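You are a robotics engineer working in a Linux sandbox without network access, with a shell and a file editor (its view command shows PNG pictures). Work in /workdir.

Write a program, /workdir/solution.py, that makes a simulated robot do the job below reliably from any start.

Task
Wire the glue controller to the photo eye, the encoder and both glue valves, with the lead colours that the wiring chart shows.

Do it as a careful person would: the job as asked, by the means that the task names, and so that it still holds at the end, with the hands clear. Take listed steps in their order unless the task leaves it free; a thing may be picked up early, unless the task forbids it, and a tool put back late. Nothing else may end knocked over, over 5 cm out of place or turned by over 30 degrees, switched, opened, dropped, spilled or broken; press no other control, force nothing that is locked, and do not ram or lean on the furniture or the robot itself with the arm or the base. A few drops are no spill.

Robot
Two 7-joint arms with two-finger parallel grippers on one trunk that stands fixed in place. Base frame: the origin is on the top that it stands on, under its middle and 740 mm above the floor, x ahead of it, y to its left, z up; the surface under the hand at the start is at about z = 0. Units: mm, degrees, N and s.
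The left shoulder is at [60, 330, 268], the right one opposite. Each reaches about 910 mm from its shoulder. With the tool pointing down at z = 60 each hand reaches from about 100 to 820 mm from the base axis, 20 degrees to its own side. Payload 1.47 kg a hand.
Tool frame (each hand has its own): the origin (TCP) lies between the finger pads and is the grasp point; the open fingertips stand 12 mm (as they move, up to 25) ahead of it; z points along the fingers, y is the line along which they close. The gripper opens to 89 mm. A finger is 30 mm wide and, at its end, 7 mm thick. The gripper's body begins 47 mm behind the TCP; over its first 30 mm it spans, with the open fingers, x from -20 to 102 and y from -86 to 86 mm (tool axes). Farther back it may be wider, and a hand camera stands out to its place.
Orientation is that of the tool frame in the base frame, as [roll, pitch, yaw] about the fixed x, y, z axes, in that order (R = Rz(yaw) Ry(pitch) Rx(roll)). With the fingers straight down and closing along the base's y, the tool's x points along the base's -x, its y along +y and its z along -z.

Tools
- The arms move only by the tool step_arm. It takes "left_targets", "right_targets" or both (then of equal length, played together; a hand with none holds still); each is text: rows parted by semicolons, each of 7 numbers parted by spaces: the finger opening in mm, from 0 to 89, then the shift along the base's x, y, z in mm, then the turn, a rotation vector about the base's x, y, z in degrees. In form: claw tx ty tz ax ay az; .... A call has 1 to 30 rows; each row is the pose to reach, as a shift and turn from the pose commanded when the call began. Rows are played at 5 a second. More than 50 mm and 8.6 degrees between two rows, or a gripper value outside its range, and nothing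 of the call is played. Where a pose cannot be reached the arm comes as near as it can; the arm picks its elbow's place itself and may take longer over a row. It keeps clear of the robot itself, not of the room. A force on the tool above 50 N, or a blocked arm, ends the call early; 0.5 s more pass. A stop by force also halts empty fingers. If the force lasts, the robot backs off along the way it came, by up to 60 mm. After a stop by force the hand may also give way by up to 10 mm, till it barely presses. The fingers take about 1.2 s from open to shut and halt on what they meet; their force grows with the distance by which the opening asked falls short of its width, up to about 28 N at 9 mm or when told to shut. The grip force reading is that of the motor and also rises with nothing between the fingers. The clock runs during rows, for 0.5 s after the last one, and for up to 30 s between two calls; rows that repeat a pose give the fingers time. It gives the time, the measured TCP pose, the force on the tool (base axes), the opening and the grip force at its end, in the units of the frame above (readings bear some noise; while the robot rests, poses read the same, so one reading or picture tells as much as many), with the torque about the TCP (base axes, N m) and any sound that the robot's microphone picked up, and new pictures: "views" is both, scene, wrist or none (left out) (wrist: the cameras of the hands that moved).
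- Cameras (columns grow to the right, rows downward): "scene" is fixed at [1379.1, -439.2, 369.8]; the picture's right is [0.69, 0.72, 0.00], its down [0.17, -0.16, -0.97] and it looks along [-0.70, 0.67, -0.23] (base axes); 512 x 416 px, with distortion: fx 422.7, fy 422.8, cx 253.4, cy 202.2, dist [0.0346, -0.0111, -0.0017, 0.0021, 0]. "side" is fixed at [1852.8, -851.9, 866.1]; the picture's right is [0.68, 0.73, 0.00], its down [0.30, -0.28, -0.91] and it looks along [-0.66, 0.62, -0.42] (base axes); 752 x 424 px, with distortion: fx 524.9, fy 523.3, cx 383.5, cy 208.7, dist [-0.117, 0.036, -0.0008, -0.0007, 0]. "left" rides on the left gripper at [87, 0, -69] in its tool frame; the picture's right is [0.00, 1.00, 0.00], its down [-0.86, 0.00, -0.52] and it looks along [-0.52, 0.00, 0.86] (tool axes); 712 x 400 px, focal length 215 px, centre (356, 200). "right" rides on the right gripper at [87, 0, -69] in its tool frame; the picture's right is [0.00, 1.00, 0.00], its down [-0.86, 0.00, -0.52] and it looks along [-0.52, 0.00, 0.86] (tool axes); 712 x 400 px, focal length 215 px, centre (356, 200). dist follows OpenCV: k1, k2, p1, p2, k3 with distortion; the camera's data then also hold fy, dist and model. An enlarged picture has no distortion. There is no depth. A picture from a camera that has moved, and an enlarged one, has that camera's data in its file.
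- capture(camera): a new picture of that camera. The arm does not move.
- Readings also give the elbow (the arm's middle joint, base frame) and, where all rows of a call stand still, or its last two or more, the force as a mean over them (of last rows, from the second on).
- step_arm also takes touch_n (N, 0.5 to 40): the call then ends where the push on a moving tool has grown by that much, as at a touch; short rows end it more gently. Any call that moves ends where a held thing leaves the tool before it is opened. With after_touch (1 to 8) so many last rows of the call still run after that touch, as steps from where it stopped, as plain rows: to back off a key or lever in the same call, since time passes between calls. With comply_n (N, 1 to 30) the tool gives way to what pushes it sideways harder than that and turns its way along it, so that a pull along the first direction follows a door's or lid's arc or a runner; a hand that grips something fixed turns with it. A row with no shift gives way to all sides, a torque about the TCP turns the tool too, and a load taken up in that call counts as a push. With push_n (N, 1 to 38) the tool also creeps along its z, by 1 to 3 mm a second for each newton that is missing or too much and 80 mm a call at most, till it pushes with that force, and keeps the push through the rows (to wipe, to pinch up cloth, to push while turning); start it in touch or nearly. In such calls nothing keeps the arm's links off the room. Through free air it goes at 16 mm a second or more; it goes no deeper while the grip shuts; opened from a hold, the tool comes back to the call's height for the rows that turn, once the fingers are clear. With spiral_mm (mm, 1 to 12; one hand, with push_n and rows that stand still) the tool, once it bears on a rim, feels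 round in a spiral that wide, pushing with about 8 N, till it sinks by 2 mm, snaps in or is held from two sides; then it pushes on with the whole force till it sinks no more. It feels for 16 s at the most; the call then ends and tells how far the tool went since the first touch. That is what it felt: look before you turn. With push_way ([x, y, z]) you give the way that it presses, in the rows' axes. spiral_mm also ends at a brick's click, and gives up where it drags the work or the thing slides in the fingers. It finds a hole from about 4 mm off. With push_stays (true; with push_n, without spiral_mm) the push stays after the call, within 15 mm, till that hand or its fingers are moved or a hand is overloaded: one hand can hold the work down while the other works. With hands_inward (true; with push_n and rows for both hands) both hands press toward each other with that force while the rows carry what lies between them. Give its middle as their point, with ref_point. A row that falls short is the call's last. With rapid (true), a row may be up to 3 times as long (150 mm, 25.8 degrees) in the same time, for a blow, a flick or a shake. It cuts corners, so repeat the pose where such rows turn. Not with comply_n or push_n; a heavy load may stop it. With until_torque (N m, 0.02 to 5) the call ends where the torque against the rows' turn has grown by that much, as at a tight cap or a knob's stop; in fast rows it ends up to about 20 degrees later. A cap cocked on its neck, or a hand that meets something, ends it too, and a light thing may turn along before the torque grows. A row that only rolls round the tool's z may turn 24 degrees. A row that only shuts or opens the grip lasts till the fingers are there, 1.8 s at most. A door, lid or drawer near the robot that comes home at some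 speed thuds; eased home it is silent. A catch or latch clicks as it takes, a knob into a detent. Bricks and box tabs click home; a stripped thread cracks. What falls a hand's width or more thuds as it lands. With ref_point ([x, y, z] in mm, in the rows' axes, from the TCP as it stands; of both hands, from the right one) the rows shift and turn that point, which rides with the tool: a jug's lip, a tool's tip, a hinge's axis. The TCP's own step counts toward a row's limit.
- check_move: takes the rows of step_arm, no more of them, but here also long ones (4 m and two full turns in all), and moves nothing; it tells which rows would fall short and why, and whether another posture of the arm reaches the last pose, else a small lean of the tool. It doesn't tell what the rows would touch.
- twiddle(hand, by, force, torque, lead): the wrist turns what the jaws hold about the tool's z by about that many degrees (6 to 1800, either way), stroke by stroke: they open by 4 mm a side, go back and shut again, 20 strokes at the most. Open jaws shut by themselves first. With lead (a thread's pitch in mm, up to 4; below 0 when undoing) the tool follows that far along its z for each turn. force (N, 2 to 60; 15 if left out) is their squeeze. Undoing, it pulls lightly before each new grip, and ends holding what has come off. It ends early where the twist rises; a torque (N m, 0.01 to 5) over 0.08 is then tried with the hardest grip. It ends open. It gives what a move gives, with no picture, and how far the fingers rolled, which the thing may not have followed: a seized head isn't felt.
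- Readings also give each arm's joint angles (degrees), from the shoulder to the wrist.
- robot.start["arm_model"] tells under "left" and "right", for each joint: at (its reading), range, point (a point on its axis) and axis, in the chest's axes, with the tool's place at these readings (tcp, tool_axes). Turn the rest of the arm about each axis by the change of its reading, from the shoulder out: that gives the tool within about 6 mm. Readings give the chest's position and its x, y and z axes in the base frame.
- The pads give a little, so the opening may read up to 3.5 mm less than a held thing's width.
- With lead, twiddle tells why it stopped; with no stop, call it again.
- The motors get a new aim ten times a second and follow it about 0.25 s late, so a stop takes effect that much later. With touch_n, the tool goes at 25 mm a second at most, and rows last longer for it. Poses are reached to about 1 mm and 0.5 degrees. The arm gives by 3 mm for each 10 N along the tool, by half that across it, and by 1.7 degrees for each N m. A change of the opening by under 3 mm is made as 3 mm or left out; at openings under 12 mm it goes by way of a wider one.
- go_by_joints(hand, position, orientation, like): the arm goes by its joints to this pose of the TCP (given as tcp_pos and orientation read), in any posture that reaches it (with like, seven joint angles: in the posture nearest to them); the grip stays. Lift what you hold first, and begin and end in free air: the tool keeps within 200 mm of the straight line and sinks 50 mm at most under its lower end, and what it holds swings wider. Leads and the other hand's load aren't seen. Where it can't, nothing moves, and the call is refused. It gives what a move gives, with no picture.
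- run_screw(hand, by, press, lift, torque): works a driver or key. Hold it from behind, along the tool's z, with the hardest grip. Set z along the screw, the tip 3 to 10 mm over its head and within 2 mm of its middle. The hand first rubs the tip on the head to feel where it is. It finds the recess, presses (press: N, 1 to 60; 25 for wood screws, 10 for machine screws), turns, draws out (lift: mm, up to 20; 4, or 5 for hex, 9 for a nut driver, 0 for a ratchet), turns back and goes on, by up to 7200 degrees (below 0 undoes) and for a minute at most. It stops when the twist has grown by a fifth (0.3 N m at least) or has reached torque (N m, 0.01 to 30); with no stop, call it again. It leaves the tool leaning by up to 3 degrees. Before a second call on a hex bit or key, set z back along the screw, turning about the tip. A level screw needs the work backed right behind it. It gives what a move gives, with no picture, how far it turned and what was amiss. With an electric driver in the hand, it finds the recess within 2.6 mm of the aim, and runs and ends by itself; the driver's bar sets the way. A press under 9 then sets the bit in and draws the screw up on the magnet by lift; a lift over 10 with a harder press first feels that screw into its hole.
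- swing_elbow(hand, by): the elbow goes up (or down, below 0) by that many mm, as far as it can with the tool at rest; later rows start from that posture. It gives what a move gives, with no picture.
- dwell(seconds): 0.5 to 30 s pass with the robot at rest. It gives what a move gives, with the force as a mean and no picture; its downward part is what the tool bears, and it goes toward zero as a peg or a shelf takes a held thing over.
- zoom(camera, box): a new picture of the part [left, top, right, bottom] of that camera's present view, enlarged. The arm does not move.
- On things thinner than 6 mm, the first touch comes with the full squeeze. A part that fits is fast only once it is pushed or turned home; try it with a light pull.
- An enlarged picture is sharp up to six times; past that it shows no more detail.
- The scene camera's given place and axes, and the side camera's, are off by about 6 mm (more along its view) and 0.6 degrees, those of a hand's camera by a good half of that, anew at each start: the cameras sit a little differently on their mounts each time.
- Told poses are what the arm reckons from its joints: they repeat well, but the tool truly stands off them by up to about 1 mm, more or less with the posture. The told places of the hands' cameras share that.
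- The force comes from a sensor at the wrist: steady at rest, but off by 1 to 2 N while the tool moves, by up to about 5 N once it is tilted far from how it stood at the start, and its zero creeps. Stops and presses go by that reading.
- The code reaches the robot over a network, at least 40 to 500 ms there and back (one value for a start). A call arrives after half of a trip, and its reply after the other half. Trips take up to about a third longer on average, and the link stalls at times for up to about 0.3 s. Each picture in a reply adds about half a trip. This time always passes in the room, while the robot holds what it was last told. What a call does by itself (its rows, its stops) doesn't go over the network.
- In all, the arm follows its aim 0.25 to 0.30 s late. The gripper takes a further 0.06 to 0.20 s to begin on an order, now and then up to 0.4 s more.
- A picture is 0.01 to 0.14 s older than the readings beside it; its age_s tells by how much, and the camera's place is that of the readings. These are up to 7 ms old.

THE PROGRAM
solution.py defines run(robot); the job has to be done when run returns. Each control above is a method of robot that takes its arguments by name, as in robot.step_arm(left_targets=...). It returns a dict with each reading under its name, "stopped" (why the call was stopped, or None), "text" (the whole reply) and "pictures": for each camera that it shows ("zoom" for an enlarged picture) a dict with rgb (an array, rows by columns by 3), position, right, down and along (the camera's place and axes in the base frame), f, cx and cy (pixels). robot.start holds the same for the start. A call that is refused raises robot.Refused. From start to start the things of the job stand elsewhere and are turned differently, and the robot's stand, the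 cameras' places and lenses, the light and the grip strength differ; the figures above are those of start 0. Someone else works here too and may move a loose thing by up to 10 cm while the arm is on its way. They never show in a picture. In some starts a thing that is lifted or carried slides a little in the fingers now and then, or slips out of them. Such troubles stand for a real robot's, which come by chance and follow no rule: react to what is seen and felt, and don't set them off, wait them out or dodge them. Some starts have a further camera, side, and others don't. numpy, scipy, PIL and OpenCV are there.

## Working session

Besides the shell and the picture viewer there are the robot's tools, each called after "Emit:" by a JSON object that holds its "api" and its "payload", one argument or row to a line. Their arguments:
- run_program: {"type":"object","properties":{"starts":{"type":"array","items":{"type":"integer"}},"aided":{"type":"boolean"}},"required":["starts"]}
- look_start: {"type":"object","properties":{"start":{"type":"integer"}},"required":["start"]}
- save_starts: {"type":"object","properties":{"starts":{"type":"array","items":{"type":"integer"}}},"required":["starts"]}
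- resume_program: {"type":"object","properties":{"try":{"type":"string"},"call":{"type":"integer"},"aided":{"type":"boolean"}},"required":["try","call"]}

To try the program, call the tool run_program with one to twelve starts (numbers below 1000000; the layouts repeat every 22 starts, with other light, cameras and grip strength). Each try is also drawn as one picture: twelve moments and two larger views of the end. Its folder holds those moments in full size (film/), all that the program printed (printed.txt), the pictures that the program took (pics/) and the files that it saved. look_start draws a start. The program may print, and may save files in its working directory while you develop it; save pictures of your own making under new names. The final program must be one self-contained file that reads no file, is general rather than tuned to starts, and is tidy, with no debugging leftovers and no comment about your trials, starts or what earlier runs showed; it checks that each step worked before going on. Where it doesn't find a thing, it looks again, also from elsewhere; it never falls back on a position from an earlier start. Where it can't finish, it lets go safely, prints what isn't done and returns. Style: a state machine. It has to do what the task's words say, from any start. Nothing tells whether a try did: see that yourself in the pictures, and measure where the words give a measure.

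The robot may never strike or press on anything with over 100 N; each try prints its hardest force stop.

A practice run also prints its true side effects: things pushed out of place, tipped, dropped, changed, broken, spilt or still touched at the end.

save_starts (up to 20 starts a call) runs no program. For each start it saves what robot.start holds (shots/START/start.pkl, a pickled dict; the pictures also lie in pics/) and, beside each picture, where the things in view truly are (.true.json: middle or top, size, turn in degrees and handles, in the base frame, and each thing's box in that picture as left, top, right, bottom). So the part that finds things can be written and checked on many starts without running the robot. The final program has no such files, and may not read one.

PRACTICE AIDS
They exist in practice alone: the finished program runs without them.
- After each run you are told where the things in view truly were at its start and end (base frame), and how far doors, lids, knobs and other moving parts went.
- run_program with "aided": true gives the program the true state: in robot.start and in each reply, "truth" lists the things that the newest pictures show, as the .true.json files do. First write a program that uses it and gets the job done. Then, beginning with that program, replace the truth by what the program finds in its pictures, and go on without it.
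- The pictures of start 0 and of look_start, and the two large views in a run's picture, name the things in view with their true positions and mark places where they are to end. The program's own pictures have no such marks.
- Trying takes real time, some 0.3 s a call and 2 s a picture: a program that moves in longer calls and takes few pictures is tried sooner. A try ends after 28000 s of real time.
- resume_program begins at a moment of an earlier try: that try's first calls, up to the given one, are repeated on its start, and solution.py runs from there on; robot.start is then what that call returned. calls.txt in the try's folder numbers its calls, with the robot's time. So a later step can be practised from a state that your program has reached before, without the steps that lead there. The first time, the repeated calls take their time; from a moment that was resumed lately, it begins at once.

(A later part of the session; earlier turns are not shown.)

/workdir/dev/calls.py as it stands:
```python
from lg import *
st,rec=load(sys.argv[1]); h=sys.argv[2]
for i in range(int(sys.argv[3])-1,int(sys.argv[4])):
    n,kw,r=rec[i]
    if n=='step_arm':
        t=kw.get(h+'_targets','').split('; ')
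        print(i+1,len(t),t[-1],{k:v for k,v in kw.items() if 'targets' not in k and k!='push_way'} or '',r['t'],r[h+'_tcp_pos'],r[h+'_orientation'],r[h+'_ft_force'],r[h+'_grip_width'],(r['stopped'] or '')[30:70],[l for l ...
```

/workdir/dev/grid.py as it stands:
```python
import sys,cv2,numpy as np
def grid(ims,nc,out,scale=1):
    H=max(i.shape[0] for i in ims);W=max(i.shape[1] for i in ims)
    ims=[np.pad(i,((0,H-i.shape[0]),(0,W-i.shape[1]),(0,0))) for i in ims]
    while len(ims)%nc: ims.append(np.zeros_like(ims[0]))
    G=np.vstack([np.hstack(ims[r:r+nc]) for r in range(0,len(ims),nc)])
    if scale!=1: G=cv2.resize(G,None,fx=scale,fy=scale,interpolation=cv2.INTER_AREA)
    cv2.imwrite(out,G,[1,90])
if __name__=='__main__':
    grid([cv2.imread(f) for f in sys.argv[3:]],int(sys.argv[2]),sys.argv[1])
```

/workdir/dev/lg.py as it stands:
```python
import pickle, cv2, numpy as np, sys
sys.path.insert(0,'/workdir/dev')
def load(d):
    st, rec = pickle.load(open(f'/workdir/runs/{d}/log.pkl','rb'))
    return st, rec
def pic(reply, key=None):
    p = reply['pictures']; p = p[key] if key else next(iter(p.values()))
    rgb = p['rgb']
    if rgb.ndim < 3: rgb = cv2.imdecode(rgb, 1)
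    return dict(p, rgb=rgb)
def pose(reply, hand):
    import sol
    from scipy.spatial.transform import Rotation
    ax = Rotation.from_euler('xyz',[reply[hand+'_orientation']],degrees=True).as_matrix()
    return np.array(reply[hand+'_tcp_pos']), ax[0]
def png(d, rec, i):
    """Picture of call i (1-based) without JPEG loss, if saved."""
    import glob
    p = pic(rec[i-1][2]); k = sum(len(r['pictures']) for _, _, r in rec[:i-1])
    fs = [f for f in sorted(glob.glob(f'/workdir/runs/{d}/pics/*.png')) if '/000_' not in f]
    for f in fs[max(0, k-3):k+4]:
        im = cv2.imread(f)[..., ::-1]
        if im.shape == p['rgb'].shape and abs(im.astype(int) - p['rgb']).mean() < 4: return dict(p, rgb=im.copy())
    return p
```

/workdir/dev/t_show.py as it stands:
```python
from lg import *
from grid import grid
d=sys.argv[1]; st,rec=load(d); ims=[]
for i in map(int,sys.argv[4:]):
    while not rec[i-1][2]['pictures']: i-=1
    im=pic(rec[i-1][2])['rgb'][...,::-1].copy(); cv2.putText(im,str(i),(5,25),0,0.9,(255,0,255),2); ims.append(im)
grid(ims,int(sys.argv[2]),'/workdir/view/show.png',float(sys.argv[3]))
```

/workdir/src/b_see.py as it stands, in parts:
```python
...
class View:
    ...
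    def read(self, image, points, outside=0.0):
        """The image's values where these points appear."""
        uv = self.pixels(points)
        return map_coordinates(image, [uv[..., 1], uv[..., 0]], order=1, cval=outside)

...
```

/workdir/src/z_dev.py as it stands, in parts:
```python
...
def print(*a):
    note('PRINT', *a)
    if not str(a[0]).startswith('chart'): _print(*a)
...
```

```bash
cd /workdir && python3 dev/calls.py 015_start1 left 116 132; echo; python3 dev/calls.py 015_start12 left 111 133; echo; python3 dev/calls.py 015_start16 left 173 189; grep -h "push\|press" runs/015_start*/notes.txt | cut -c1-100
```

```text
116 4 26.00 -1.15 -0.66 -18.25 -0.00 -0.00 -0.00 {'touch_n': 6} 173.2 [677.0, 251.2, 30.9] [-180.0, 4.1, 30.1] [-0.7, -0.2, 1.4] 25.5  
117 1 26.00 0.00 0.00 -0.70 0.00 0.00 0.00  174.0 [677.2, 251.5, 31.1] [-180.0, 4.1, 30.1] [-0.5, -0.4, 1.6] 25.5  
118 1 0.00 0.00 0.00 0.00 0.00 0.00 0.00  175.4 [677.2, 251.5, 30.5] [-180.0, 4.1, 30.1] [-0.3, -0.3, 1.6] 14.0  
119 8 0.00 37.74 21.79 83.81 -0.00 -0.00 -0.00  177.6 [715.0, 273.2, 113.3] [-180.0, 4.1, 30.1] [-0.2, 0.0, -0.5] 14.0  
120 10 0.00 -77.34 222.41 -46.13 0.00 0.00 -30.00  180.2 [637.7, 495.3, 68.2] [-180.0, 4.1, 0.4] [0.3, 0.0, 0.1] 14.0  
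122 1 0.00 -7.29 -0.50 -0.20 0.00 1.00 -0.00  181.2 [631.0, 494.3, 68.1] [-179.9, 5.0, 0.2] [-0.4, -0.2, 0.7] 14.0  
123 6 0.00 -20.00 0.00 0.00 0.00 0.00 0.00 {'touch_n': 7} 183.0 [611.2, 494.3, 68.5] [-179.9, 4.7, 0.1] [3.2, -0.2, -0.4] 14.0  
124 9 0.00 0.00 0.00 0.00 0.00 0.00 0.00 {'push_n': 34, 'comply_n': 1} 185.4 [582.6, 495.1, 76.7] [-179.7, 0.7, 0.2] [35.2, 4.2, -9.3] 3.1  
125 6 0.00 0.00 0.00 0.00 0.00 0.00 0.00 {'push_n': 34, 'comply_n': 1} 187.2 [582.5, 495.1, 76.6] [-179.8, 0.8, -0.1] [35.2, 0.9, -2.6] 2.8  
126 2 0.00 5.28 0.13 -0.52 0.00 0.00 0.00  188.2 [583.3, 495.3, 76.1] [179.9, 2.1, 0.2] [21.1, -2.0, 5.4] 2.8  
127 2 0.00 3.16 -0.30 1.08 0.00 0.00 0.00  189.2 [583.5, 495.4, 76.0] [179.8, 2.3, 0.2] [17.6, -1.6, 4.8] 3.1  
129 10 0.00 55.11 -0.31 32.30 0.19 2.70 -0.21  190.7 [592.0, 496.5, 76.4] [179.3, 3.8, 0.2] [-1.0, 0.1, 1.8] 2.8 the force on the tool passed its limit a 
130 1 19.00 0.00 0.00 0.00 0.00 0.00 0.00  191.9 [592.2, 496.3, 75.4] [179.3, 3.8, 0.1] [0.0, 0.0, 0.2] 18.8  
131 3 19.00 3.97 0.75 59.86 -0.00 0.00 -0.00  193.2 [596.0, 497.1, 135.6] [179.3, 3.7, 0.2] [-0.1, -0.2, 0.0] 18.8  
132 10 20.00 40.73 -96.76 113.74 0.74 -25.80 -0.08  195.9 [636.6, 400.2, 249.7] [-179.9, -22.3, -0.2] [0.2, -0.1, 0.0] 18.8  

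111 4 26.00 0.43 -1.25 -18.25 0.00 0.00 0.00 {'touch_n': 6} 166.1 [732.7, 337.2, 32.3] [179.9, 3.9, 109.0] [-0.5, 0.1, 0.0] 25.5  
112 1 26.00 0.00 0.00 -0.70 0.00 0.00 0.00  166.9 [732.2, 337.2, 31.2] [179.9, 3.9, 109.0] [-0.4, 0.2, -0.1] 25.5  
113 1 0.00 0.00 0.00 0.00 0.00 0.00 0.00  168.3 [732.2, 337.1, 31.9] [179.9, 3.9, 109.0] [-0.4, 0.3, -0.1] 13.3  
114 4 0.00 -1.82 5.28 79.81 -0.00 0.00 0.00  169.9 [730.6, 342.7, 111.6] [179.9, 3.9, 109.1] [-0.2, 0.0, -0.4] 13.3  
115 17 0.00 -93.62 22.64 -40.73 0.00 0.00 -109.00  173.9 [637.3, 365.1, 70.8] [179.7, 4.0, 0.2] [-0.5, -0.1, 0.1] 13.3  
117 1 0.00 -8.42 0.40 0.10 -0.00 -0.50 -0.00  174.9 [628.2, 365.7, 70.5] [-179.9, 3.6, 0.3] [-0.3, 0.2, -0.1] 13.3  
118 6 0.00 -20.00 0.00 0.00 0.00 0.00 0.00 {'touch_n': 7} 176.7 [611.5, 365.5, 71.9] [-179.9, 3.1, 0.2] [5.5, 0.8, -1.5] 13.3  
119 9 0.00 0.00 0.00 0.00 0.00 0.00 0.00 {'push_n': 34, 'comply_n': 1} 178.1 [598.4, 364.9, 75.3] [-179.9, 2.9, 0.2] [-0.3, 0.0, 0.2] 0.0 the held thing left the tool; the comman 
120 6 0.00 0.00 0.00 0.00 0.00 0.00 0.00 {'push_n': 34, 'comply_n': 1} 179.9 [580.2, 365.2, 76.9] [-179.8, -0.1, 0.0] [35.1, 1.1, -9.2] 0.0  
121 2 0.00 5.26 0.17 -1.84 0.00 0.00 0.00  180.9 [580.3, 365.2, 76.8] [-179.8, 0.3, 0.0] [20.8, -0.1, -0.2] 0.0  
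122 2 0.00 3.12 -0.01 -0.04 0.00 0.00 0.00  181.9 [580.6, 365.2, 76.6] [-179.8, 0.8, 0.0] [15.0, -0.2, -0.3] 0.0  
124 1 26.00 0.00 0.00 0.00 0.00 0.00 0.00  183.9 [580.5, 365.0, 76.7] [-179.9, 0.6, 0.0] [0.1, -0.3, 0.1] 25.9  
125 3 26.00 20.00 0.00 75.00 0.00 0.00 0.00  185.2 [593.1, 365.3, 148.6] [179.9, 2.3, 0.0] [-0.3, -0.1, -0.5] 25.9  
126 1 26.00 7.50 -0.10 3.00 0.30 -1.50 -0.01  186.0 [601.1, 365.6, 151.1] [-179.7, 0.9, 0.1] [-0.3, 0.0, -0.2] 25.9  
127 1 26.00 11.78 -0.10 -7.79 -0.20 3.20 0.01  186.8 [613.3, 365.3, 144.0] [-179.9, 3.8, 0.1] [-0.1, 0.0, 0.0] 25.9  
129 2 26.00 18.02 0.00 -59.81 -0.00 0.00 -0.00  188.0 [631.3, 365.5, 83.5] [-179.8, 4.3, 0.0] [0.0, 0.1, 0.3] 25.9  
130 5 26.00 0.00 0.00 -20.00 0.00 0.00 0.00 {'touch_n': 8} 189.6 [631.3, 365.0, 64.1] [-179.8, 4.3, 0.0] [-0.3, -0.2, 0.0] 25.9  
131 1 0.00 0.00 0.00 0.00 0.00 0.00 0.00  191.1 [631.0, 365.1, 63.8] [-179.8, 4.3, 0.1] [-0.8, 0.1, 0.0] 5.9  
132 10 0.00 0.00 0.00 0.00 0.00 0.00 0.00 {'push_n': 38, 'comply_n': 1} 193.7 [607.7, 365.0, 66.6] [-179.7, -3.1, 0.1] [29.8, -0.2, -1.3] 7.8  ['heard: snap']
133 2 0.00 4.47 -0.03 -0.26 0.00 0.00 0.00  194.7 [607.9, 365.0, 66.3] [-179.8, -2.2, 0.1] [19.9, -0.8, 3.2] 7.8  

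173 1 26.00 3.99 0.61 -25.68 0.00 0.00 0.00  309.7 [763.9, 95.0, 48.5] [-171.9, 4.1, -107.3] [-0.6, -0.2, -0.4] 25.7  
174 4 26.00 2.92 0.45 -17.23 0.00 0.00 0.00 {'touch_n': 6} 311.4 [766.8, 95.9, 31.2] [-171.9, 4.1, -107.3] [-0.1, -0.8, -0.3] 25.7  
175 1 0.00 0.00 0.00 0.00 0.00 0.00 0.00  312.9 [767.0, 95.9, 31.4] [-171.9, 4.1, -107.3] [-0.1, -0.1, -0.3] 13.7  
176 4 0.00 -12.29 -1.88 77.49 0.00 0.00 0.00  314.6 [754.4, 94.6, 108.3] [-172.0, 4.1, -107.3] [-0.5, -0.7, -1.0] 13.7  
177 18 0.00 -114.86 83.65 -37.73 -5.48 7.54 107.80  319.1 [639.6, 177.4, 70.5] [-179.9, 4.1, -0.1] [-0.4, -0.5, -0.7] 13.7  
179 1 0.00 -10.38 0.90 -0.11 0.00 0.75 0.00  320.9 [629.6, 178.8, 70.8] [179.9, 5.0, -0.2] [-0.4, 0.0, -1.2] 13.7  
180 6 0.00 -20.00 0.00 0.00 -0.00 0.00 -0.00 {'touch_n': 7} 322.8 [621.1, 179.1, 71.5] [-179.9, 4.3, -0.1] [-0.6, -0.3, -0.2] 13.7 the force on the tool changed by as much 
181 4 0.00 0.00 0.00 0.00 0.00 0.00 0.00 {'push_n': 10, 'spiral_mm': 7} 326.1 [604.2, 178.0, 75.7] [179.5, 4.1, 0.3] [-1.1, -0.6, 0.5] 0.0 the held thing left the tool; the comman 
182 9 0.00 0.00 0.00 0.00 0.00 0.00 0.00 {'push_n': 34, 'comply_n': 1} 328.8 [580.8, 178.8, 77.1] [178.9, 1.3, 0.6] [31.6, -0.7, -4.4] 0.0  
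183 6 0.00 0.00 0.00 0.00 0.00 0.00 0.00 {'push_n': 34, 'comply_n': 1} 330.9 [580.8, 178.8, 77.1] [178.9, 1.3, 0.5] [31.9, 0.8, -0.9] 0.0  
184 2 0.00 4.78 0.12 -0.18 0.00 0.00 0.00  332.2 [580.8, 178.7, 77.1] [179.0, 1.3, 0.3] [18.8, 2.0, 4.7] 0.0  
185 2 0.00 2.82 0.30 0.94 0.00 0.00 0.00  333.4 [580.9, 178.6, 77.0] [179.2, 1.6, 0.3] [13.1, 2.0, 5.6] 0.0  
187 10 0.00 55.90 -0.70 32.50 0.79 3.15 -0.34  336.9 [627.9, 175.0, 101.4] [179.9, 6.4, -0.5] [-0.6, -0.1, -1.0] 0.0  
188 2 0.00 8.90 2.90 8.10 0.09 -1.65 0.49  338.9 [636.3, 177.5, 109.2] [-179.8, 4.5, 0.2] [-0.1, -0.5, -0.4] 0.0  
189 1 19.00 0.00 0.00 0.00 0.00 0.00 0.00  340.4 [636.3, 177.5, 109.2] [-179.8, 4.5, 0.2] [-0.5, -0.7, -0.3] 18.7  
[32]   push True 0.8 [14.2 -1.3  1.2] [-1.5 -0.9 -0.1 -0.3  4.2  0.2]
[67]   push False 1.6 [14.9  0.9  1.4] [-2.   0.2  0.9  0.4  5.4 -0.3]
[68]   push True -3.2 [33.3 -0.5 -4.7] [-2.5  0.2  1.6  0.4  6.8 -0.8]
[89]   push True 0.3 [29.  0. -2.] [-1.5  0.2  1.7  0.5  4.7 -0.1]
[110]   push True -0.4 [22.9 -0.5 -1.6] [-1.1 -0.   1.3 -0.1  3.   0.3]
[131]   push True -1.5 [28.3 -0.8 -3.1] [-1.5  0.2  2.   0.1  4.3  0.1]
[152]   push True -1.8 [17.6  1.2  4.2] [-1.8  0.5  4.8  0.8  4.7 -0.9]
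[174]   push True 1.4 [29.8 -0.3 -1.9] [-1.6  0.3  1.4  0.4  4.6 -0.3]
[210]   push True 1.2 [26.5  1.5 -3.6] [-1.2 -1.   1.1 -0.2  3.6  0.2]
[30]   push True 0.4 [25.3  0.2 -2.5] [-1.3 -0.6  1.1 -0.3  3.9  0.2]
[70]   push True -1.8 [26.4 -0.2 -0.8] [-1.6  0.8  1.3  0.5  4.5 -1. ]
[91]   push True -3.1 [26.9  0.  -1.8] [-3.5  0.2  1.4 -0.1  8.7 -0.9]
[124]   push False -8.2 [35.2  4.2 -9.3] [-1.8  0.   8.4  0.2  4.3  0.3]
[125]   push False -8.4 [35.2  0.9 -2.6] [-1.7  0.   8.3 -0.1  4.2  0.2]
[359]   push False -9.6 [16.7  1.8  4.4] [-1.3  2.1  9.4  0.1  3.4 -0. ]
[360]   push False -9.8 [32.  -1.4  0.8] [-2.7  2.  10.4  0.   6.6 -0. ]
[372]   press 5.9 True [35.5 -0.3 -2.9] [-17.8  -0.5   3.4  -0.6   7.4  -0. ]
[396]   push False 1.6 [-0.3 -0.5  0.9] [-1.4 -1.9  8.6 -0.2  3.6  0. ]
[397]   push False -11.4 [ 36.6  -7.2 -10.8] [-2.  -1.5  9.4  0.7  5.1 -0.5]
[409]   press 5.9 True [28.7 -0.9 -0.7] [-22.8   0.5   2.5   1.1   6.8  -0.7]
[432]   push True -2.1 [28.1 -1.1 -2.5] [-1.5 -0.2  2.2  0.2  3.9  0.3]
[472]   push True 0.2 [15.  -2.2  4.2] [-1.7 -1.   0.9 -0.5  4.6  0.8]
[31]   push True -0.2 [27.9  0.8 -5.7] [-2.5  1.1  1.8 -0.1  6.9  0.3]
[54]   push True 1.4 [24.5  0.2 -1.4] [-1.9  0.3  1.3  0.4  5.3 -0.2]
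[75]   push True -0.1 [29.7 -0.5 -4.9] [-1.2 -0.   1.1 -0.   3.3  0.1]
[96]   push True -0.0 [28.5  0.2 -1.4] [-1.6 -0.1  1.1 -0.3  4.3  0.3]
[119]   push False 7.6 [-0.3  0.   0.2] [-0.3 -0.2  5.3  0.2  0.6  0.1]
[120]   push False -9.3 [35.1  1.1 -9.2] [-1.6  0.1  6.9  0.   3.6  0.2]
[132]   press 5.9 True [29.8 -0.2 -1.3] [-22.7  -0.1   2.6   0.1   7.1   0.3]
[157]   push True -1.1 [27.9 -1.2 -3.5] [-1.4  0.5  1.4  0.3  4.  -0.8]
[183]   push True -0.8 [27.9  0.  -2.3] [-1.6 -0.3  2.2  0.2  4.2  0.2]
[451]   push True -0.8 [26.6  1.6 -2.1] [-2.7  0.1  1.4 -0.7  6.5  1.5]
[30]   push True 1.1 [28.1  0.1 -3.6] [-1.3  0.1  1.5  0.5  3.9 -0.3]
[68]   push True -3.2 [28.4  1.6 -7.3] [-1.5  0.2  0.6 -0.2  4.3  0.5]
[90]   push True 0.5 [15.5  1.3  4.1] [-2.4  0.   1.9 -0.1  6.9  0.5]
[112]   push True -3.4 [28.6 -0.6 -2.8] [-2.4 -0.3  1.  -0.1  6.5  0.8]
[134]   push True -2.0 [28.4 -0.7 -3.3] [-1.6  0.   1.9 -0.2  4.7  0.2]
[180]   push True -0.8 [27.9 -0.9 -1.2] [-1.7  0.6  1.3  0.4  4.6 -0.9]
[218]   push True -2.1 [28.   1.7 -3. ] [-1.2  0.1  1.5 -0.2  3.4  0.4]
[261]   push False -7.4 [33.8 -2.5 -7.1] [-2.9 -0.1 10.2  0.8  7.3 -0.7]
[262]   push False -7.3 [34.6 -1.3 -1.8] [-2.7 -0.2 10.1  0.6  6.9 -0.6]
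[274]   press 6.0 True [32.3 -0.7  0.8] [-19.3  -0.3   9.5   0.7   7.7  -1. ]
[45]   push True -1.2 [28.3 -0.7 -2.1] [-1.5 -0.8  1.9  0.2  4.  -0.5]
[81]   push True -5.0 [22.7 -0.2  5.6] [-1.4 -0.7  9.  -0.4  3.7  0.5]
[117]   push True 0.3 [19.1 -0.2 -0.5] [-2.  -0.9  1.2  0.3  5.1 -0.2]
[170]   push True -5.3 [29.8  0.3 -4.5] [-1.2 -1.4  0.8 -0.7  3.6  0.4]
[192]   push True -2.2 [27.2 -1.1 -2.8] [-2.8  0.1  3.   0.4  7.5 -1.7]
[215]   push True -1.1 [20.5 -0.9  0.9] [-2.  -1.1  4.6  0.   5.2  0.3]
[268]   push True -4.0 [27.1  2.7 -4.1] [-1.4 -0.8  0.5 -0.3  4.1  0.8]
[305]   push True -2.3 [28.5 -1.1 -5.1] [-2.5 -1.   1.5 -0.2  7.   0.5]
[49]   push True -1.5 [27.1  0.9 -4.9] [-1.8 -1.   1.8 -0.5  5.2  0.2]
[70]   push True -4.9 [22.5 -0.9 -2.5] [-1.9 -0.1  1.9  0.4  4.8 -0.7]
[91]   push True -4.1 [28.1 -0.4 -4.3] [-1.5 -0.3  1.5  0.1  4.1 -0.2]
[113]   push True -2.8 [27.4  0.6 -2.6] [-1.4 -0.7  1.7 -0.2  4.   0.2]
[134]   push True -3.8 [26.6  0.1 -2.8] [-1.7 -0.8  1.3 -0.2  4.5 -0. ]
[159]   push True -1.3 [20.5  0.5  0. ] [-1.4 -0.1  1.   0.4  3.8 -0.6]
[182]   push False -8.5 [31.6 -0.7 -4.4] [-1.5  0.9  7.6  0.6  3.5 -1.1]
[183]   push False -8.5 [31.9  0.8 -0.9] [-1.5  0.9  7.6  0.5  3.5 -1.1]
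[45]   push True -4.8 [24.7 -0.3 -3.1] [-1.4 -0.7  1.7 -0.4  3.5  0.2]
[114]   push True -4.0 [27.8 -0.5 -3.1] [-1.7  0.6  1.3  0.5  4.6 -0.4]
[135]   push True -4.5 [27.3 -0.2 -3.9] [-1.3  0.1  1.3  0.3  3.7 -0.2]
[156]   push True -2.8 [26.5  0.3 -1.4] [-1.6 -0.7  1.4 -0.3  4.4  0.4]
[177]   push True -2.6 [27.6  0.6 -5.2] [-1.4  0.   1.1  0.2  3.9 -0.1]
[198]   push True -4.9 [26.9 -1.3 -3.7] [-1.5  0.2  1.6  0.5  3.6 -0.4]
[219]   push True -4.3 [25.7  1.2 -3.5] [-1.5 -0.6  2.  -0.8  3.8  0.8]
[257]   push True -3.9 [27.1 -0.4 -2.5] [-1.5  0.4  1.5  0.5  3.9 -0.3]
[35]   push True -7.9 [ 1.8 -0.6 -1. ] [-1.3 -0.5  7.9  0.6  3.3 -0.4]
[71]   push True -4.5 [27.1  0.7 -3.6] [-1.4 -0.3  1.9 -0.3  4.1  0.2]
[93]   push True -2.9 [26.9  0.8 -1. ] [-2.9  0.1  2.2  0.   8.2 -0. ]
[115]   push True -2.1 [28.2  0.3 -2.8] [-2.2 -0.2  1.8 -0.6  6.4  0.5]
[141]   push True -3.7 [27.9 -0.5 -2.9] [-1.1 -0.   1.7 -0.2  3.4  0. ]
[166]   push True -2.1 [-1.1 -0.5  3.3] [-0.7 -0.8  8.3  0.3  1.9 -0.2]
[202]   push True -1.8 [28.2 -0.9 -1.4] [-1.5  0.6  1.4  0.3  4.5 -0.2]
[242]   push True -4.2 [28.1  1.4 -3.5] [-1.4 -0.7  2.  -0.5  3.6  1.3]
[49]   push True 0.2 [28.6 -1.1 -3.7] [-1.3  0.2  1.1  0.5  3.7 -0.6]
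[87]   push True -2.5 [27.2 -0.2 -1.5] [-1.1  0.1  1.1 -0.1  3.1 -0.1]
[124]   push True -1.5 [28.9  0.1 -4.2] [-1.4 -1.4  1.5  0.3  4.2  3.8]
[145]   push True -0.3 [26.4  0.7 -4.1] [-1.4 -0.2  1.1 -0.4  4.2  0.3]
[169]   push True -3.3 [28.1 -0.2 -3.1] [-1.3 -0.4  0.5 -0.2  3.7  0.4]
[195]   push True 0.8 [27.  -2.5 -3.2] [-2.7  0.5  1.   0.7  7.1 -0.5]
[241]   push True -1.9 [27.6  0.9 -2.9] [-1.3 -0.8  1.6 -0.8  3.8  0.7]
[279]   push True 0.3 [19.6 -0.1  0. ] [-1.5  0.1  0.2  0.5  4.4 -0.3]
[30]   push False 4.5 [18.3  2.4  2.9] [-2.1 -0.1  2.4  0.6  6.  -0.5]
[31]   push True -2.3 [34.  -1.3 -2.3] [-2.7  0.3  2.9  0.4  7.6 -0.8]
[54]   push True -2.7 [28.3  0.  -2.4] [-1.5 -0.2  2.2 -0.4  4.2  0.4]
[75]   push True 1.6 [22.1 -0.2 -1. ] [-1.9  0.   0.7  0.4  5.2 -0.5]
[97]   push True -3.3 [27.2  1.  -3.5] [-1.2 -1.4  1.3 -0.4  3.3  0.8]
[121]   push True 0.9 [21.4  0.2  0.6] [-1.9 -0.1  1.5  0.7  6.  -1.5]
[144]   push True -2.2 [26.7 -0.3 -3.5] [-1.4 -0.6  1.7 -0.1  3.9  0. ]
[183]   push True 0.8 [28.2 -0.8 -3.5] [-1.7 -1.6  1.3  0.5  5.3  3.9]
[229]   push False -0.2 [13.5 -2.   0.2] [-1.9 -0.  -1.5 -0.5  4.7  0.3]
[230]   push True -5.4 [30.5 -1.  -0.4] [-2.2 -0.6 -1.3 -0.5  5.5  0.8]
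```

```bash
cd /workdir && cat > dev/exp_push.sh <<'EOF'
#!/bin/sh
# usage: exp_push.sh hand "options"
cat > /workdir/solution.py <<EOT
def run(robot):
    h='$1'
    def show(r): print(r['t'], r[h+'_tcp_pos'], r[h+'_orientation'], r[h+'_ft_force'], r[h+'_moment'], r[h+'_grip_width'], 'snap' in r['text'], (r['stopped'] or '')[30:70])
    show(robot.start)
    for n in (9,5):
        r=robot.step_arm(**{h+'_targets':'; '.join(['0 0 0 0 0 0 0']*n)}, $2); show(r)
        if 'snap' in r['text']: break
EOT
EOF
sh dev/exp_push.sh left "push_n=34, push_way=[-1,0,-0.12], comply_n=1"; head -3 runs/015_start1/calls.txt; sed -n 121,125p runs/015_start1/calls.txt | cut -c1-150
```

```text
1 1.4 s step_arm
2 5.6 s go_by_joints
3 9.0 s go_by_joints
121 180.3 s zoom
122 181.2 s step_arm
123 183.0 s step_arm
124 185.4 s step_arm
125 187.2 s step_arm
```

Emit:
{"api": "resume_program", "payload": {
  "try": "015_start1",
  "call": 123
}}

```text
start 1: the program ran to its end; ended at 185 s after 1 calls; force stops 1, the hardest at 50 N; side effects: glue green lead b is still touched; glue red lead is still touched; picture: runs/016_start1/film.png
truly, at the start (base frame, mm): yellow lead middle [738.0, -140.0, 3.0]; yellow plug middle [667.0, 32.0, 7.0], turned -134.0 degrees; yellow plug middle [722.0, 45.0, 7.0], turned 12.0 degrees; green lead middle [749.0, 439.0, 3.0]; green plug middle [630.0, 295.0, 7.0], turned -34.0 degrees; green plug middle [678.0, 266.0, 7.0], turned 158.0 degrees; red lead middle [609.0, 295.0, 31.0]; red plug middle [648.0, 118.0, 7.0], turned -149.0 degrees; red plug middle [696.0, 146.0, 7.0], turned -149.0 degrees; blue lead middle [824.0, -15.0, 3.0]; blue plug middle [751.0, 156.0, 7.0], turned 12.0 degrees; blue plug middle [805.0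, 170.0, 7.0], turned -37.0 degrees; wiring chart middle [288.0, 101.0, 133.0], turned 90.0 degrees
truly, at the end (base frame, mm): yellow lead middle [732.0, -39.0, 18.0]; yellow plug middle [569.0, -195.0, 45.0], turned -87.0 degrees; yellow plug middle [569.0, 123.0, 45.0], turned -89.0 degrees; green lead middle [718.0, 360.0, 15.0]; green plug middle [569.0, 231.0, 45.0], turned -92.0 degrees; green plug middle [569.0, 495.0, 45.0], turned 98.0 degrees; red lead middle [620.0, 373.0, 22.0]; red plug middle [580.0, 114.0, 7.0], turned 177.0 degrees; red plug middle [661.0, 364.0, 11.0], turned 48.0 degrees; blue lead middle [824.0, -15.0, 3.0]; blue plug middle [751.0, 156.0, 7.0], turned 11.0 degrees; blue plug middle [805.0, 170.0, 7.0], turned -149.0 degrees
183.0 [611.4, 494.5, 68.5] [-179.9, 4.7, 0.1] [3.2, -0.2, -0.4] [-0.01, -0.06, 0.0] 14.0 False 
185.4 [583.3, 494.9, 74.7] [-179.3, 0.9, 0.0] [19.5, -1.3, 10.6] [0.02, -0.29, 0.12] 5.6 True
```

```bash
cd /workdir && sh dev/exp_push.sh left "push_n=34, push_way=[-1,0,-0.05]"
```

```text
(no output)
```

Emit:
{"api": "resume_program", "payload": {
  "try": "015_start1",
  "call": 123
}}

```text
start 1: the program ran to its end; ended at 185 s after 1 calls; force stops 0; side effects: glue green lead b is still touched; glue red lead is still touched; picture: runs/017_start1/film.png
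truly, at the start (base frame, mm): yellow lead middle [738.0, -140.0, 3.0]; yellow plug middle [667.0, 32.0, 7.0], turned -134.0 degrees; yellow plug middle [722.0, 45.0, 7.0], turned 12.0 degrees; green lead middle [749.0, 439.0, 3.0]; green plug middle [630.0, 295.0, 7.0], turned -34.0 degrees; green plug middle [678.0, 266.0, 7.0], turned 158.0 degrees; red lead middle [609.0, 295.0, 31.0]; red plug middle [648.0, 118.0, 7.0], turned -149.0 degrees; red plug middle [696.0, 146.0, 7.0], turned -149.0 degrees; blue lead middle [824.0, -15.0, 3.0]; blue plug middle [751.0, 156.0, 7.0], turned 12.0 degrees; blue plug middle [805.0, 170.0, 7.0], turned -37.0 degrees; wiring chart middle [288.0, 101.0, 133.0], turned 90.0 degrees
truly, at the end (base frame, mm): yellow lead middle [732.0, -39.0, 18.0]; yellow plug middle [569.0, -195.0, 45.0], turned -87.0 degrees; yellow plug middle [569.0, 123.0, 45.0], turned -89.0 degrees; green lead middle [718.0, 360.0, 15.0]; green plug middle [569.0, 231.0, 45.0], turned -92.0 degrees; green plug middle [569.0, 495.0, 45.0], turned 98.0 degrees; red lead middle [620.0, 374.0, 23.0]; red plug middle [581.0, 114.0, 7.0], turned 177.0 degrees; red plug middle [662.0, 364.0, 10.0], turned 48.0 degrees; blue lead middle [824.0, -15.0, 3.0]; blue plug middle [751.0, 156.0, 7.0], turned 11.0 degrees; blue plug middle [805.0, 170.0, 7.0], turned -149.0 degrees
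183.0 [611.4, 494.5, 68.5] [-179.9, 4.7, 0.1] [3.2, -0.2, -0.4] [-0.01, -0.06, 0.0] 14.0 False 
185.4 [583.3, 494.9, 75.5] [-179.5, 2.5, 0.0] [27.0, 2.5, 1.3] [0.05, -0.37, 0.06] 3.1 True
```

```bash
cd /workdir && python3 dev/t_show.py 015_start1 2 0.9 121 128 && cp view/show.png view/a.png && python3 dev/t_show.py 015_start12 2 0.9 116 123 && python3 -c "
import cv2,numpy as np
a=cv2.imread('view/a.png');b=cv2.imread('view/show.png');cv2.imwrite('view/show.png',np.vstack([a,b]))"
```

```text
(no output)
```

View /workdir/view/show.png

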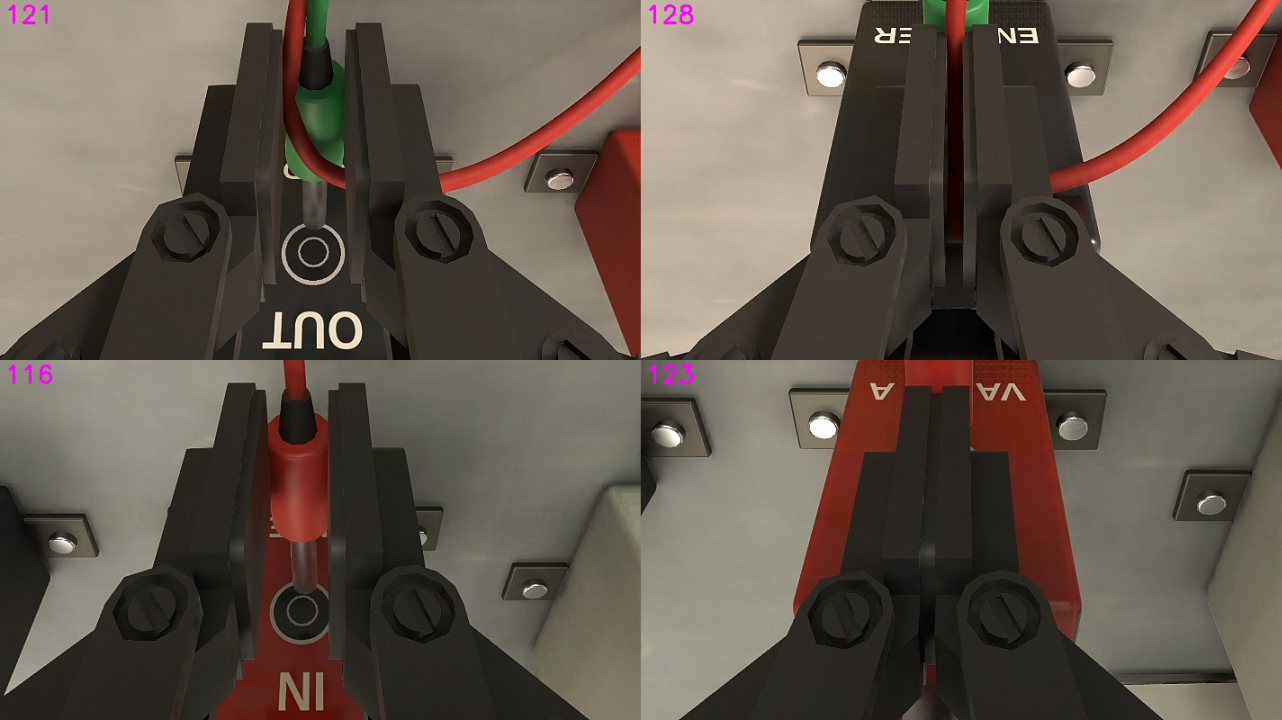

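```bash
cd /workdir && cat > dev/t_clut.py <<'EOF'
from lg import *
from grid import grid
import re,glob,os
ims=[]
for d in sorted(glob.glob('/workdir/runs/'+sys.argv[1]+'_start*')):
    L=open(d+'/notes.txt').read().split('\n'); rec=None
    for k,l in enumerate(L):
        m=re.match(r'\[(\d+)\] pick (\w+) (\w+) .* (True|False) \(.*\) ([\d.]+)$',l)
        if m and m[4]=='True' and float(m[5])>3.3 and 'closed' in L[k+1]:
            if rec is None: st,rec=load(os.path.basename(d))
            i=int(m[1]); print(len(ims),os.path.basename(d)[4:],l[:90],'|',L[k+1][-30:],'|',L[k+2][:50])
            im=pic(rec[i-1][2])['rgb'][...,::-1].copy(); cv2.putText(im,str(len(ims))+m[3],(5,40),0,1.5,(255,0,255),3); ims.append(im)
grid(ims,4,'/workdir/view/show.png',0.5)
EOF
python3 dev/t_clut.py 015
```

```text
0 start1 [80] pick left green [635.7 304.1   7. ] -120 SPEED True (10, 0, False, 14.0) 4.5 |    0. ] 13.7 [ 0.6 -0.5  1. ]  | [87]   stand-off [-0.1  0. ] [ 1.4 -0.9] 0.78
1 start1 [113] pick left green [667.8 245.8   7. ] -150 ENCODER True (4, 0, False, 14.0) 4.8 | .6] 14.0 [-0.3  0.1 -0.3] DRAW | [121]   stand-off [ 0.3 -1. ] [-0.4 -0.5] 0.85
2 start1 [280] pick left red [620.6 216.6   7. ] -145 VALVE A True (10, 0, False, 14.0) 4.0 | 8  5.5] 13.7 [-0.4 -0.5 -0.1]  | [291]   stand-off [ 9.5 32. ] [-4.  -6.3] 0.28
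3 start1 [299] pick left red [657.5 323.5   7. ] -158 VALVE A True (4, 0, False, 14.0) 4.9 | 4  2.1] 13.7 [ 0.  -0.7  0.9]  | [305] PRINT Setback: the fingers do not hold the l
4 start1 [315] pick left red [669.6 306.7   7. ] -137 VALVE A True (4, -8, False, 14.0) 4.9 |  0.5  4.3] 12.9 [0.2 1.4 3.8]  | [324]   stand-off [12.5 32. ] [-0.7 -0.5] 0.81
5 start1 [334] pick left red [628.7 363.3   7. ] 173 GLUE 1 True (4, 0, False, 14.0) 4.8 | -0.3  0.3] 13.7 [0.3 0.  1. ]  | [341] STOPPED stopped in row 7 (left hand): the he
6 start1 [348] pick left red [628.7 213.2   7. ] -137 VALVE A True (7, -8, False, 14.0) 4.2 | .8 1.1] 14.0 [-1.   0.2  0.2]  | [356]   stand-off [-0.5  0.2] [-0.4 -0.2] 0.86
7 start1 [384] pick left red [672.3 405.3   7. ] -25 GLUE 1 True (7, 4, False, 14.0) 4.1 | .1 2.7] 14.0 [ 0.2 -0.1  1. ]  | [392]   stand-off [2.8 0.8] [ 1.2 -0.7] 0.79
8 start12 [85] pick left green [654.8 315.2   7. ] -101 ENCODER True (4, 8, False, 14.0) 4.5 | 6  1.3] 14.1 [ 0.7  0.1 -0.4]  | [93]   stand-off [-2.8 -0.2] [-0.2  0.7] 0.82
9 start13 [245] pick left blue [726.7 108.4   7. ] 62 GLUE 2 True (4, 0, False, 14.0) 3.8 | .6] 14.0 [-0.3 -0.2 -0.2] DRAW | [255]   stand-off [ 0.6 -5.5] [2.3 0. ] 0.87
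10 start15 [70] pick right yellow [659.8  46.7   7. ] 148 PHOTO EYE True (4, -8, False, 14.0) 4.4 | .3 0.1] 13.9 [-0.1 -0.   0.2]  | [78]   stand-off [-3.   0.8] [ 0.9 -0.7] 0.85
11 start15 [106] pick left green [633.1 306.7   7. ] -133 SPEED True (4, 8, False, 14.0) 4.0 | 3  0.7] 13.5 [-0.1  1.   0.6]  | [114]   stand-off [-0.3  1.8] [ 0.9 -0.7] 0.81
12 start16 [59] pick left yellow [726.6   6.8   7. ] 62 TRIGGER True (7, -12, False, 14.0) 4.6 | .3] 14.0 [ 0.1 -0.5  0.2] DRAW | [67]   stand-off [-0.9  0.2] [0.3 1.1] 0.87
13 start20 [34] pick right yellow [654.9 -59.3   7. ] 58 PHOTO EYE True (10, 4, False, 14.0) 3.9 | 1 -0.1] 14.1 [-0.4 -0.4  0.2]  | [42]   stand-off [-1.   1.2] [ 0.  -0.3] 0.84
14 start4 [231] pick right blue [666.8  30.    7. ] 144 VALVE B True (4, -12, False, 14.0) 3.5 | 1 -0.2] 14.0 [-1.1 -0.8 -0.2]  | [239]   stand-off [-1.6 -0.2] [-0.2  1.2] 0.85
15 start7 [64] pick left green [639.3 260.6   7. ] -119 SPEED True (4, 8, False, 14.0) 4.6 | .2 0.3] 13.9 [ 0.2  0.1 -0.4]  | [72]   stand-off [-3.  -2.2] [3.1 0.7] 0.89
16 start7 [86] pick left green [691.8 234.9   7. ] -133 ENCODER True (4, 0, False, 14.0) 4.3 | 9  3. ] 13.9 [ 0.4 -0.6  0.8]  | [94]   stand-off [-1.4 -0.8] [0.2 1.8] 0.85
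```

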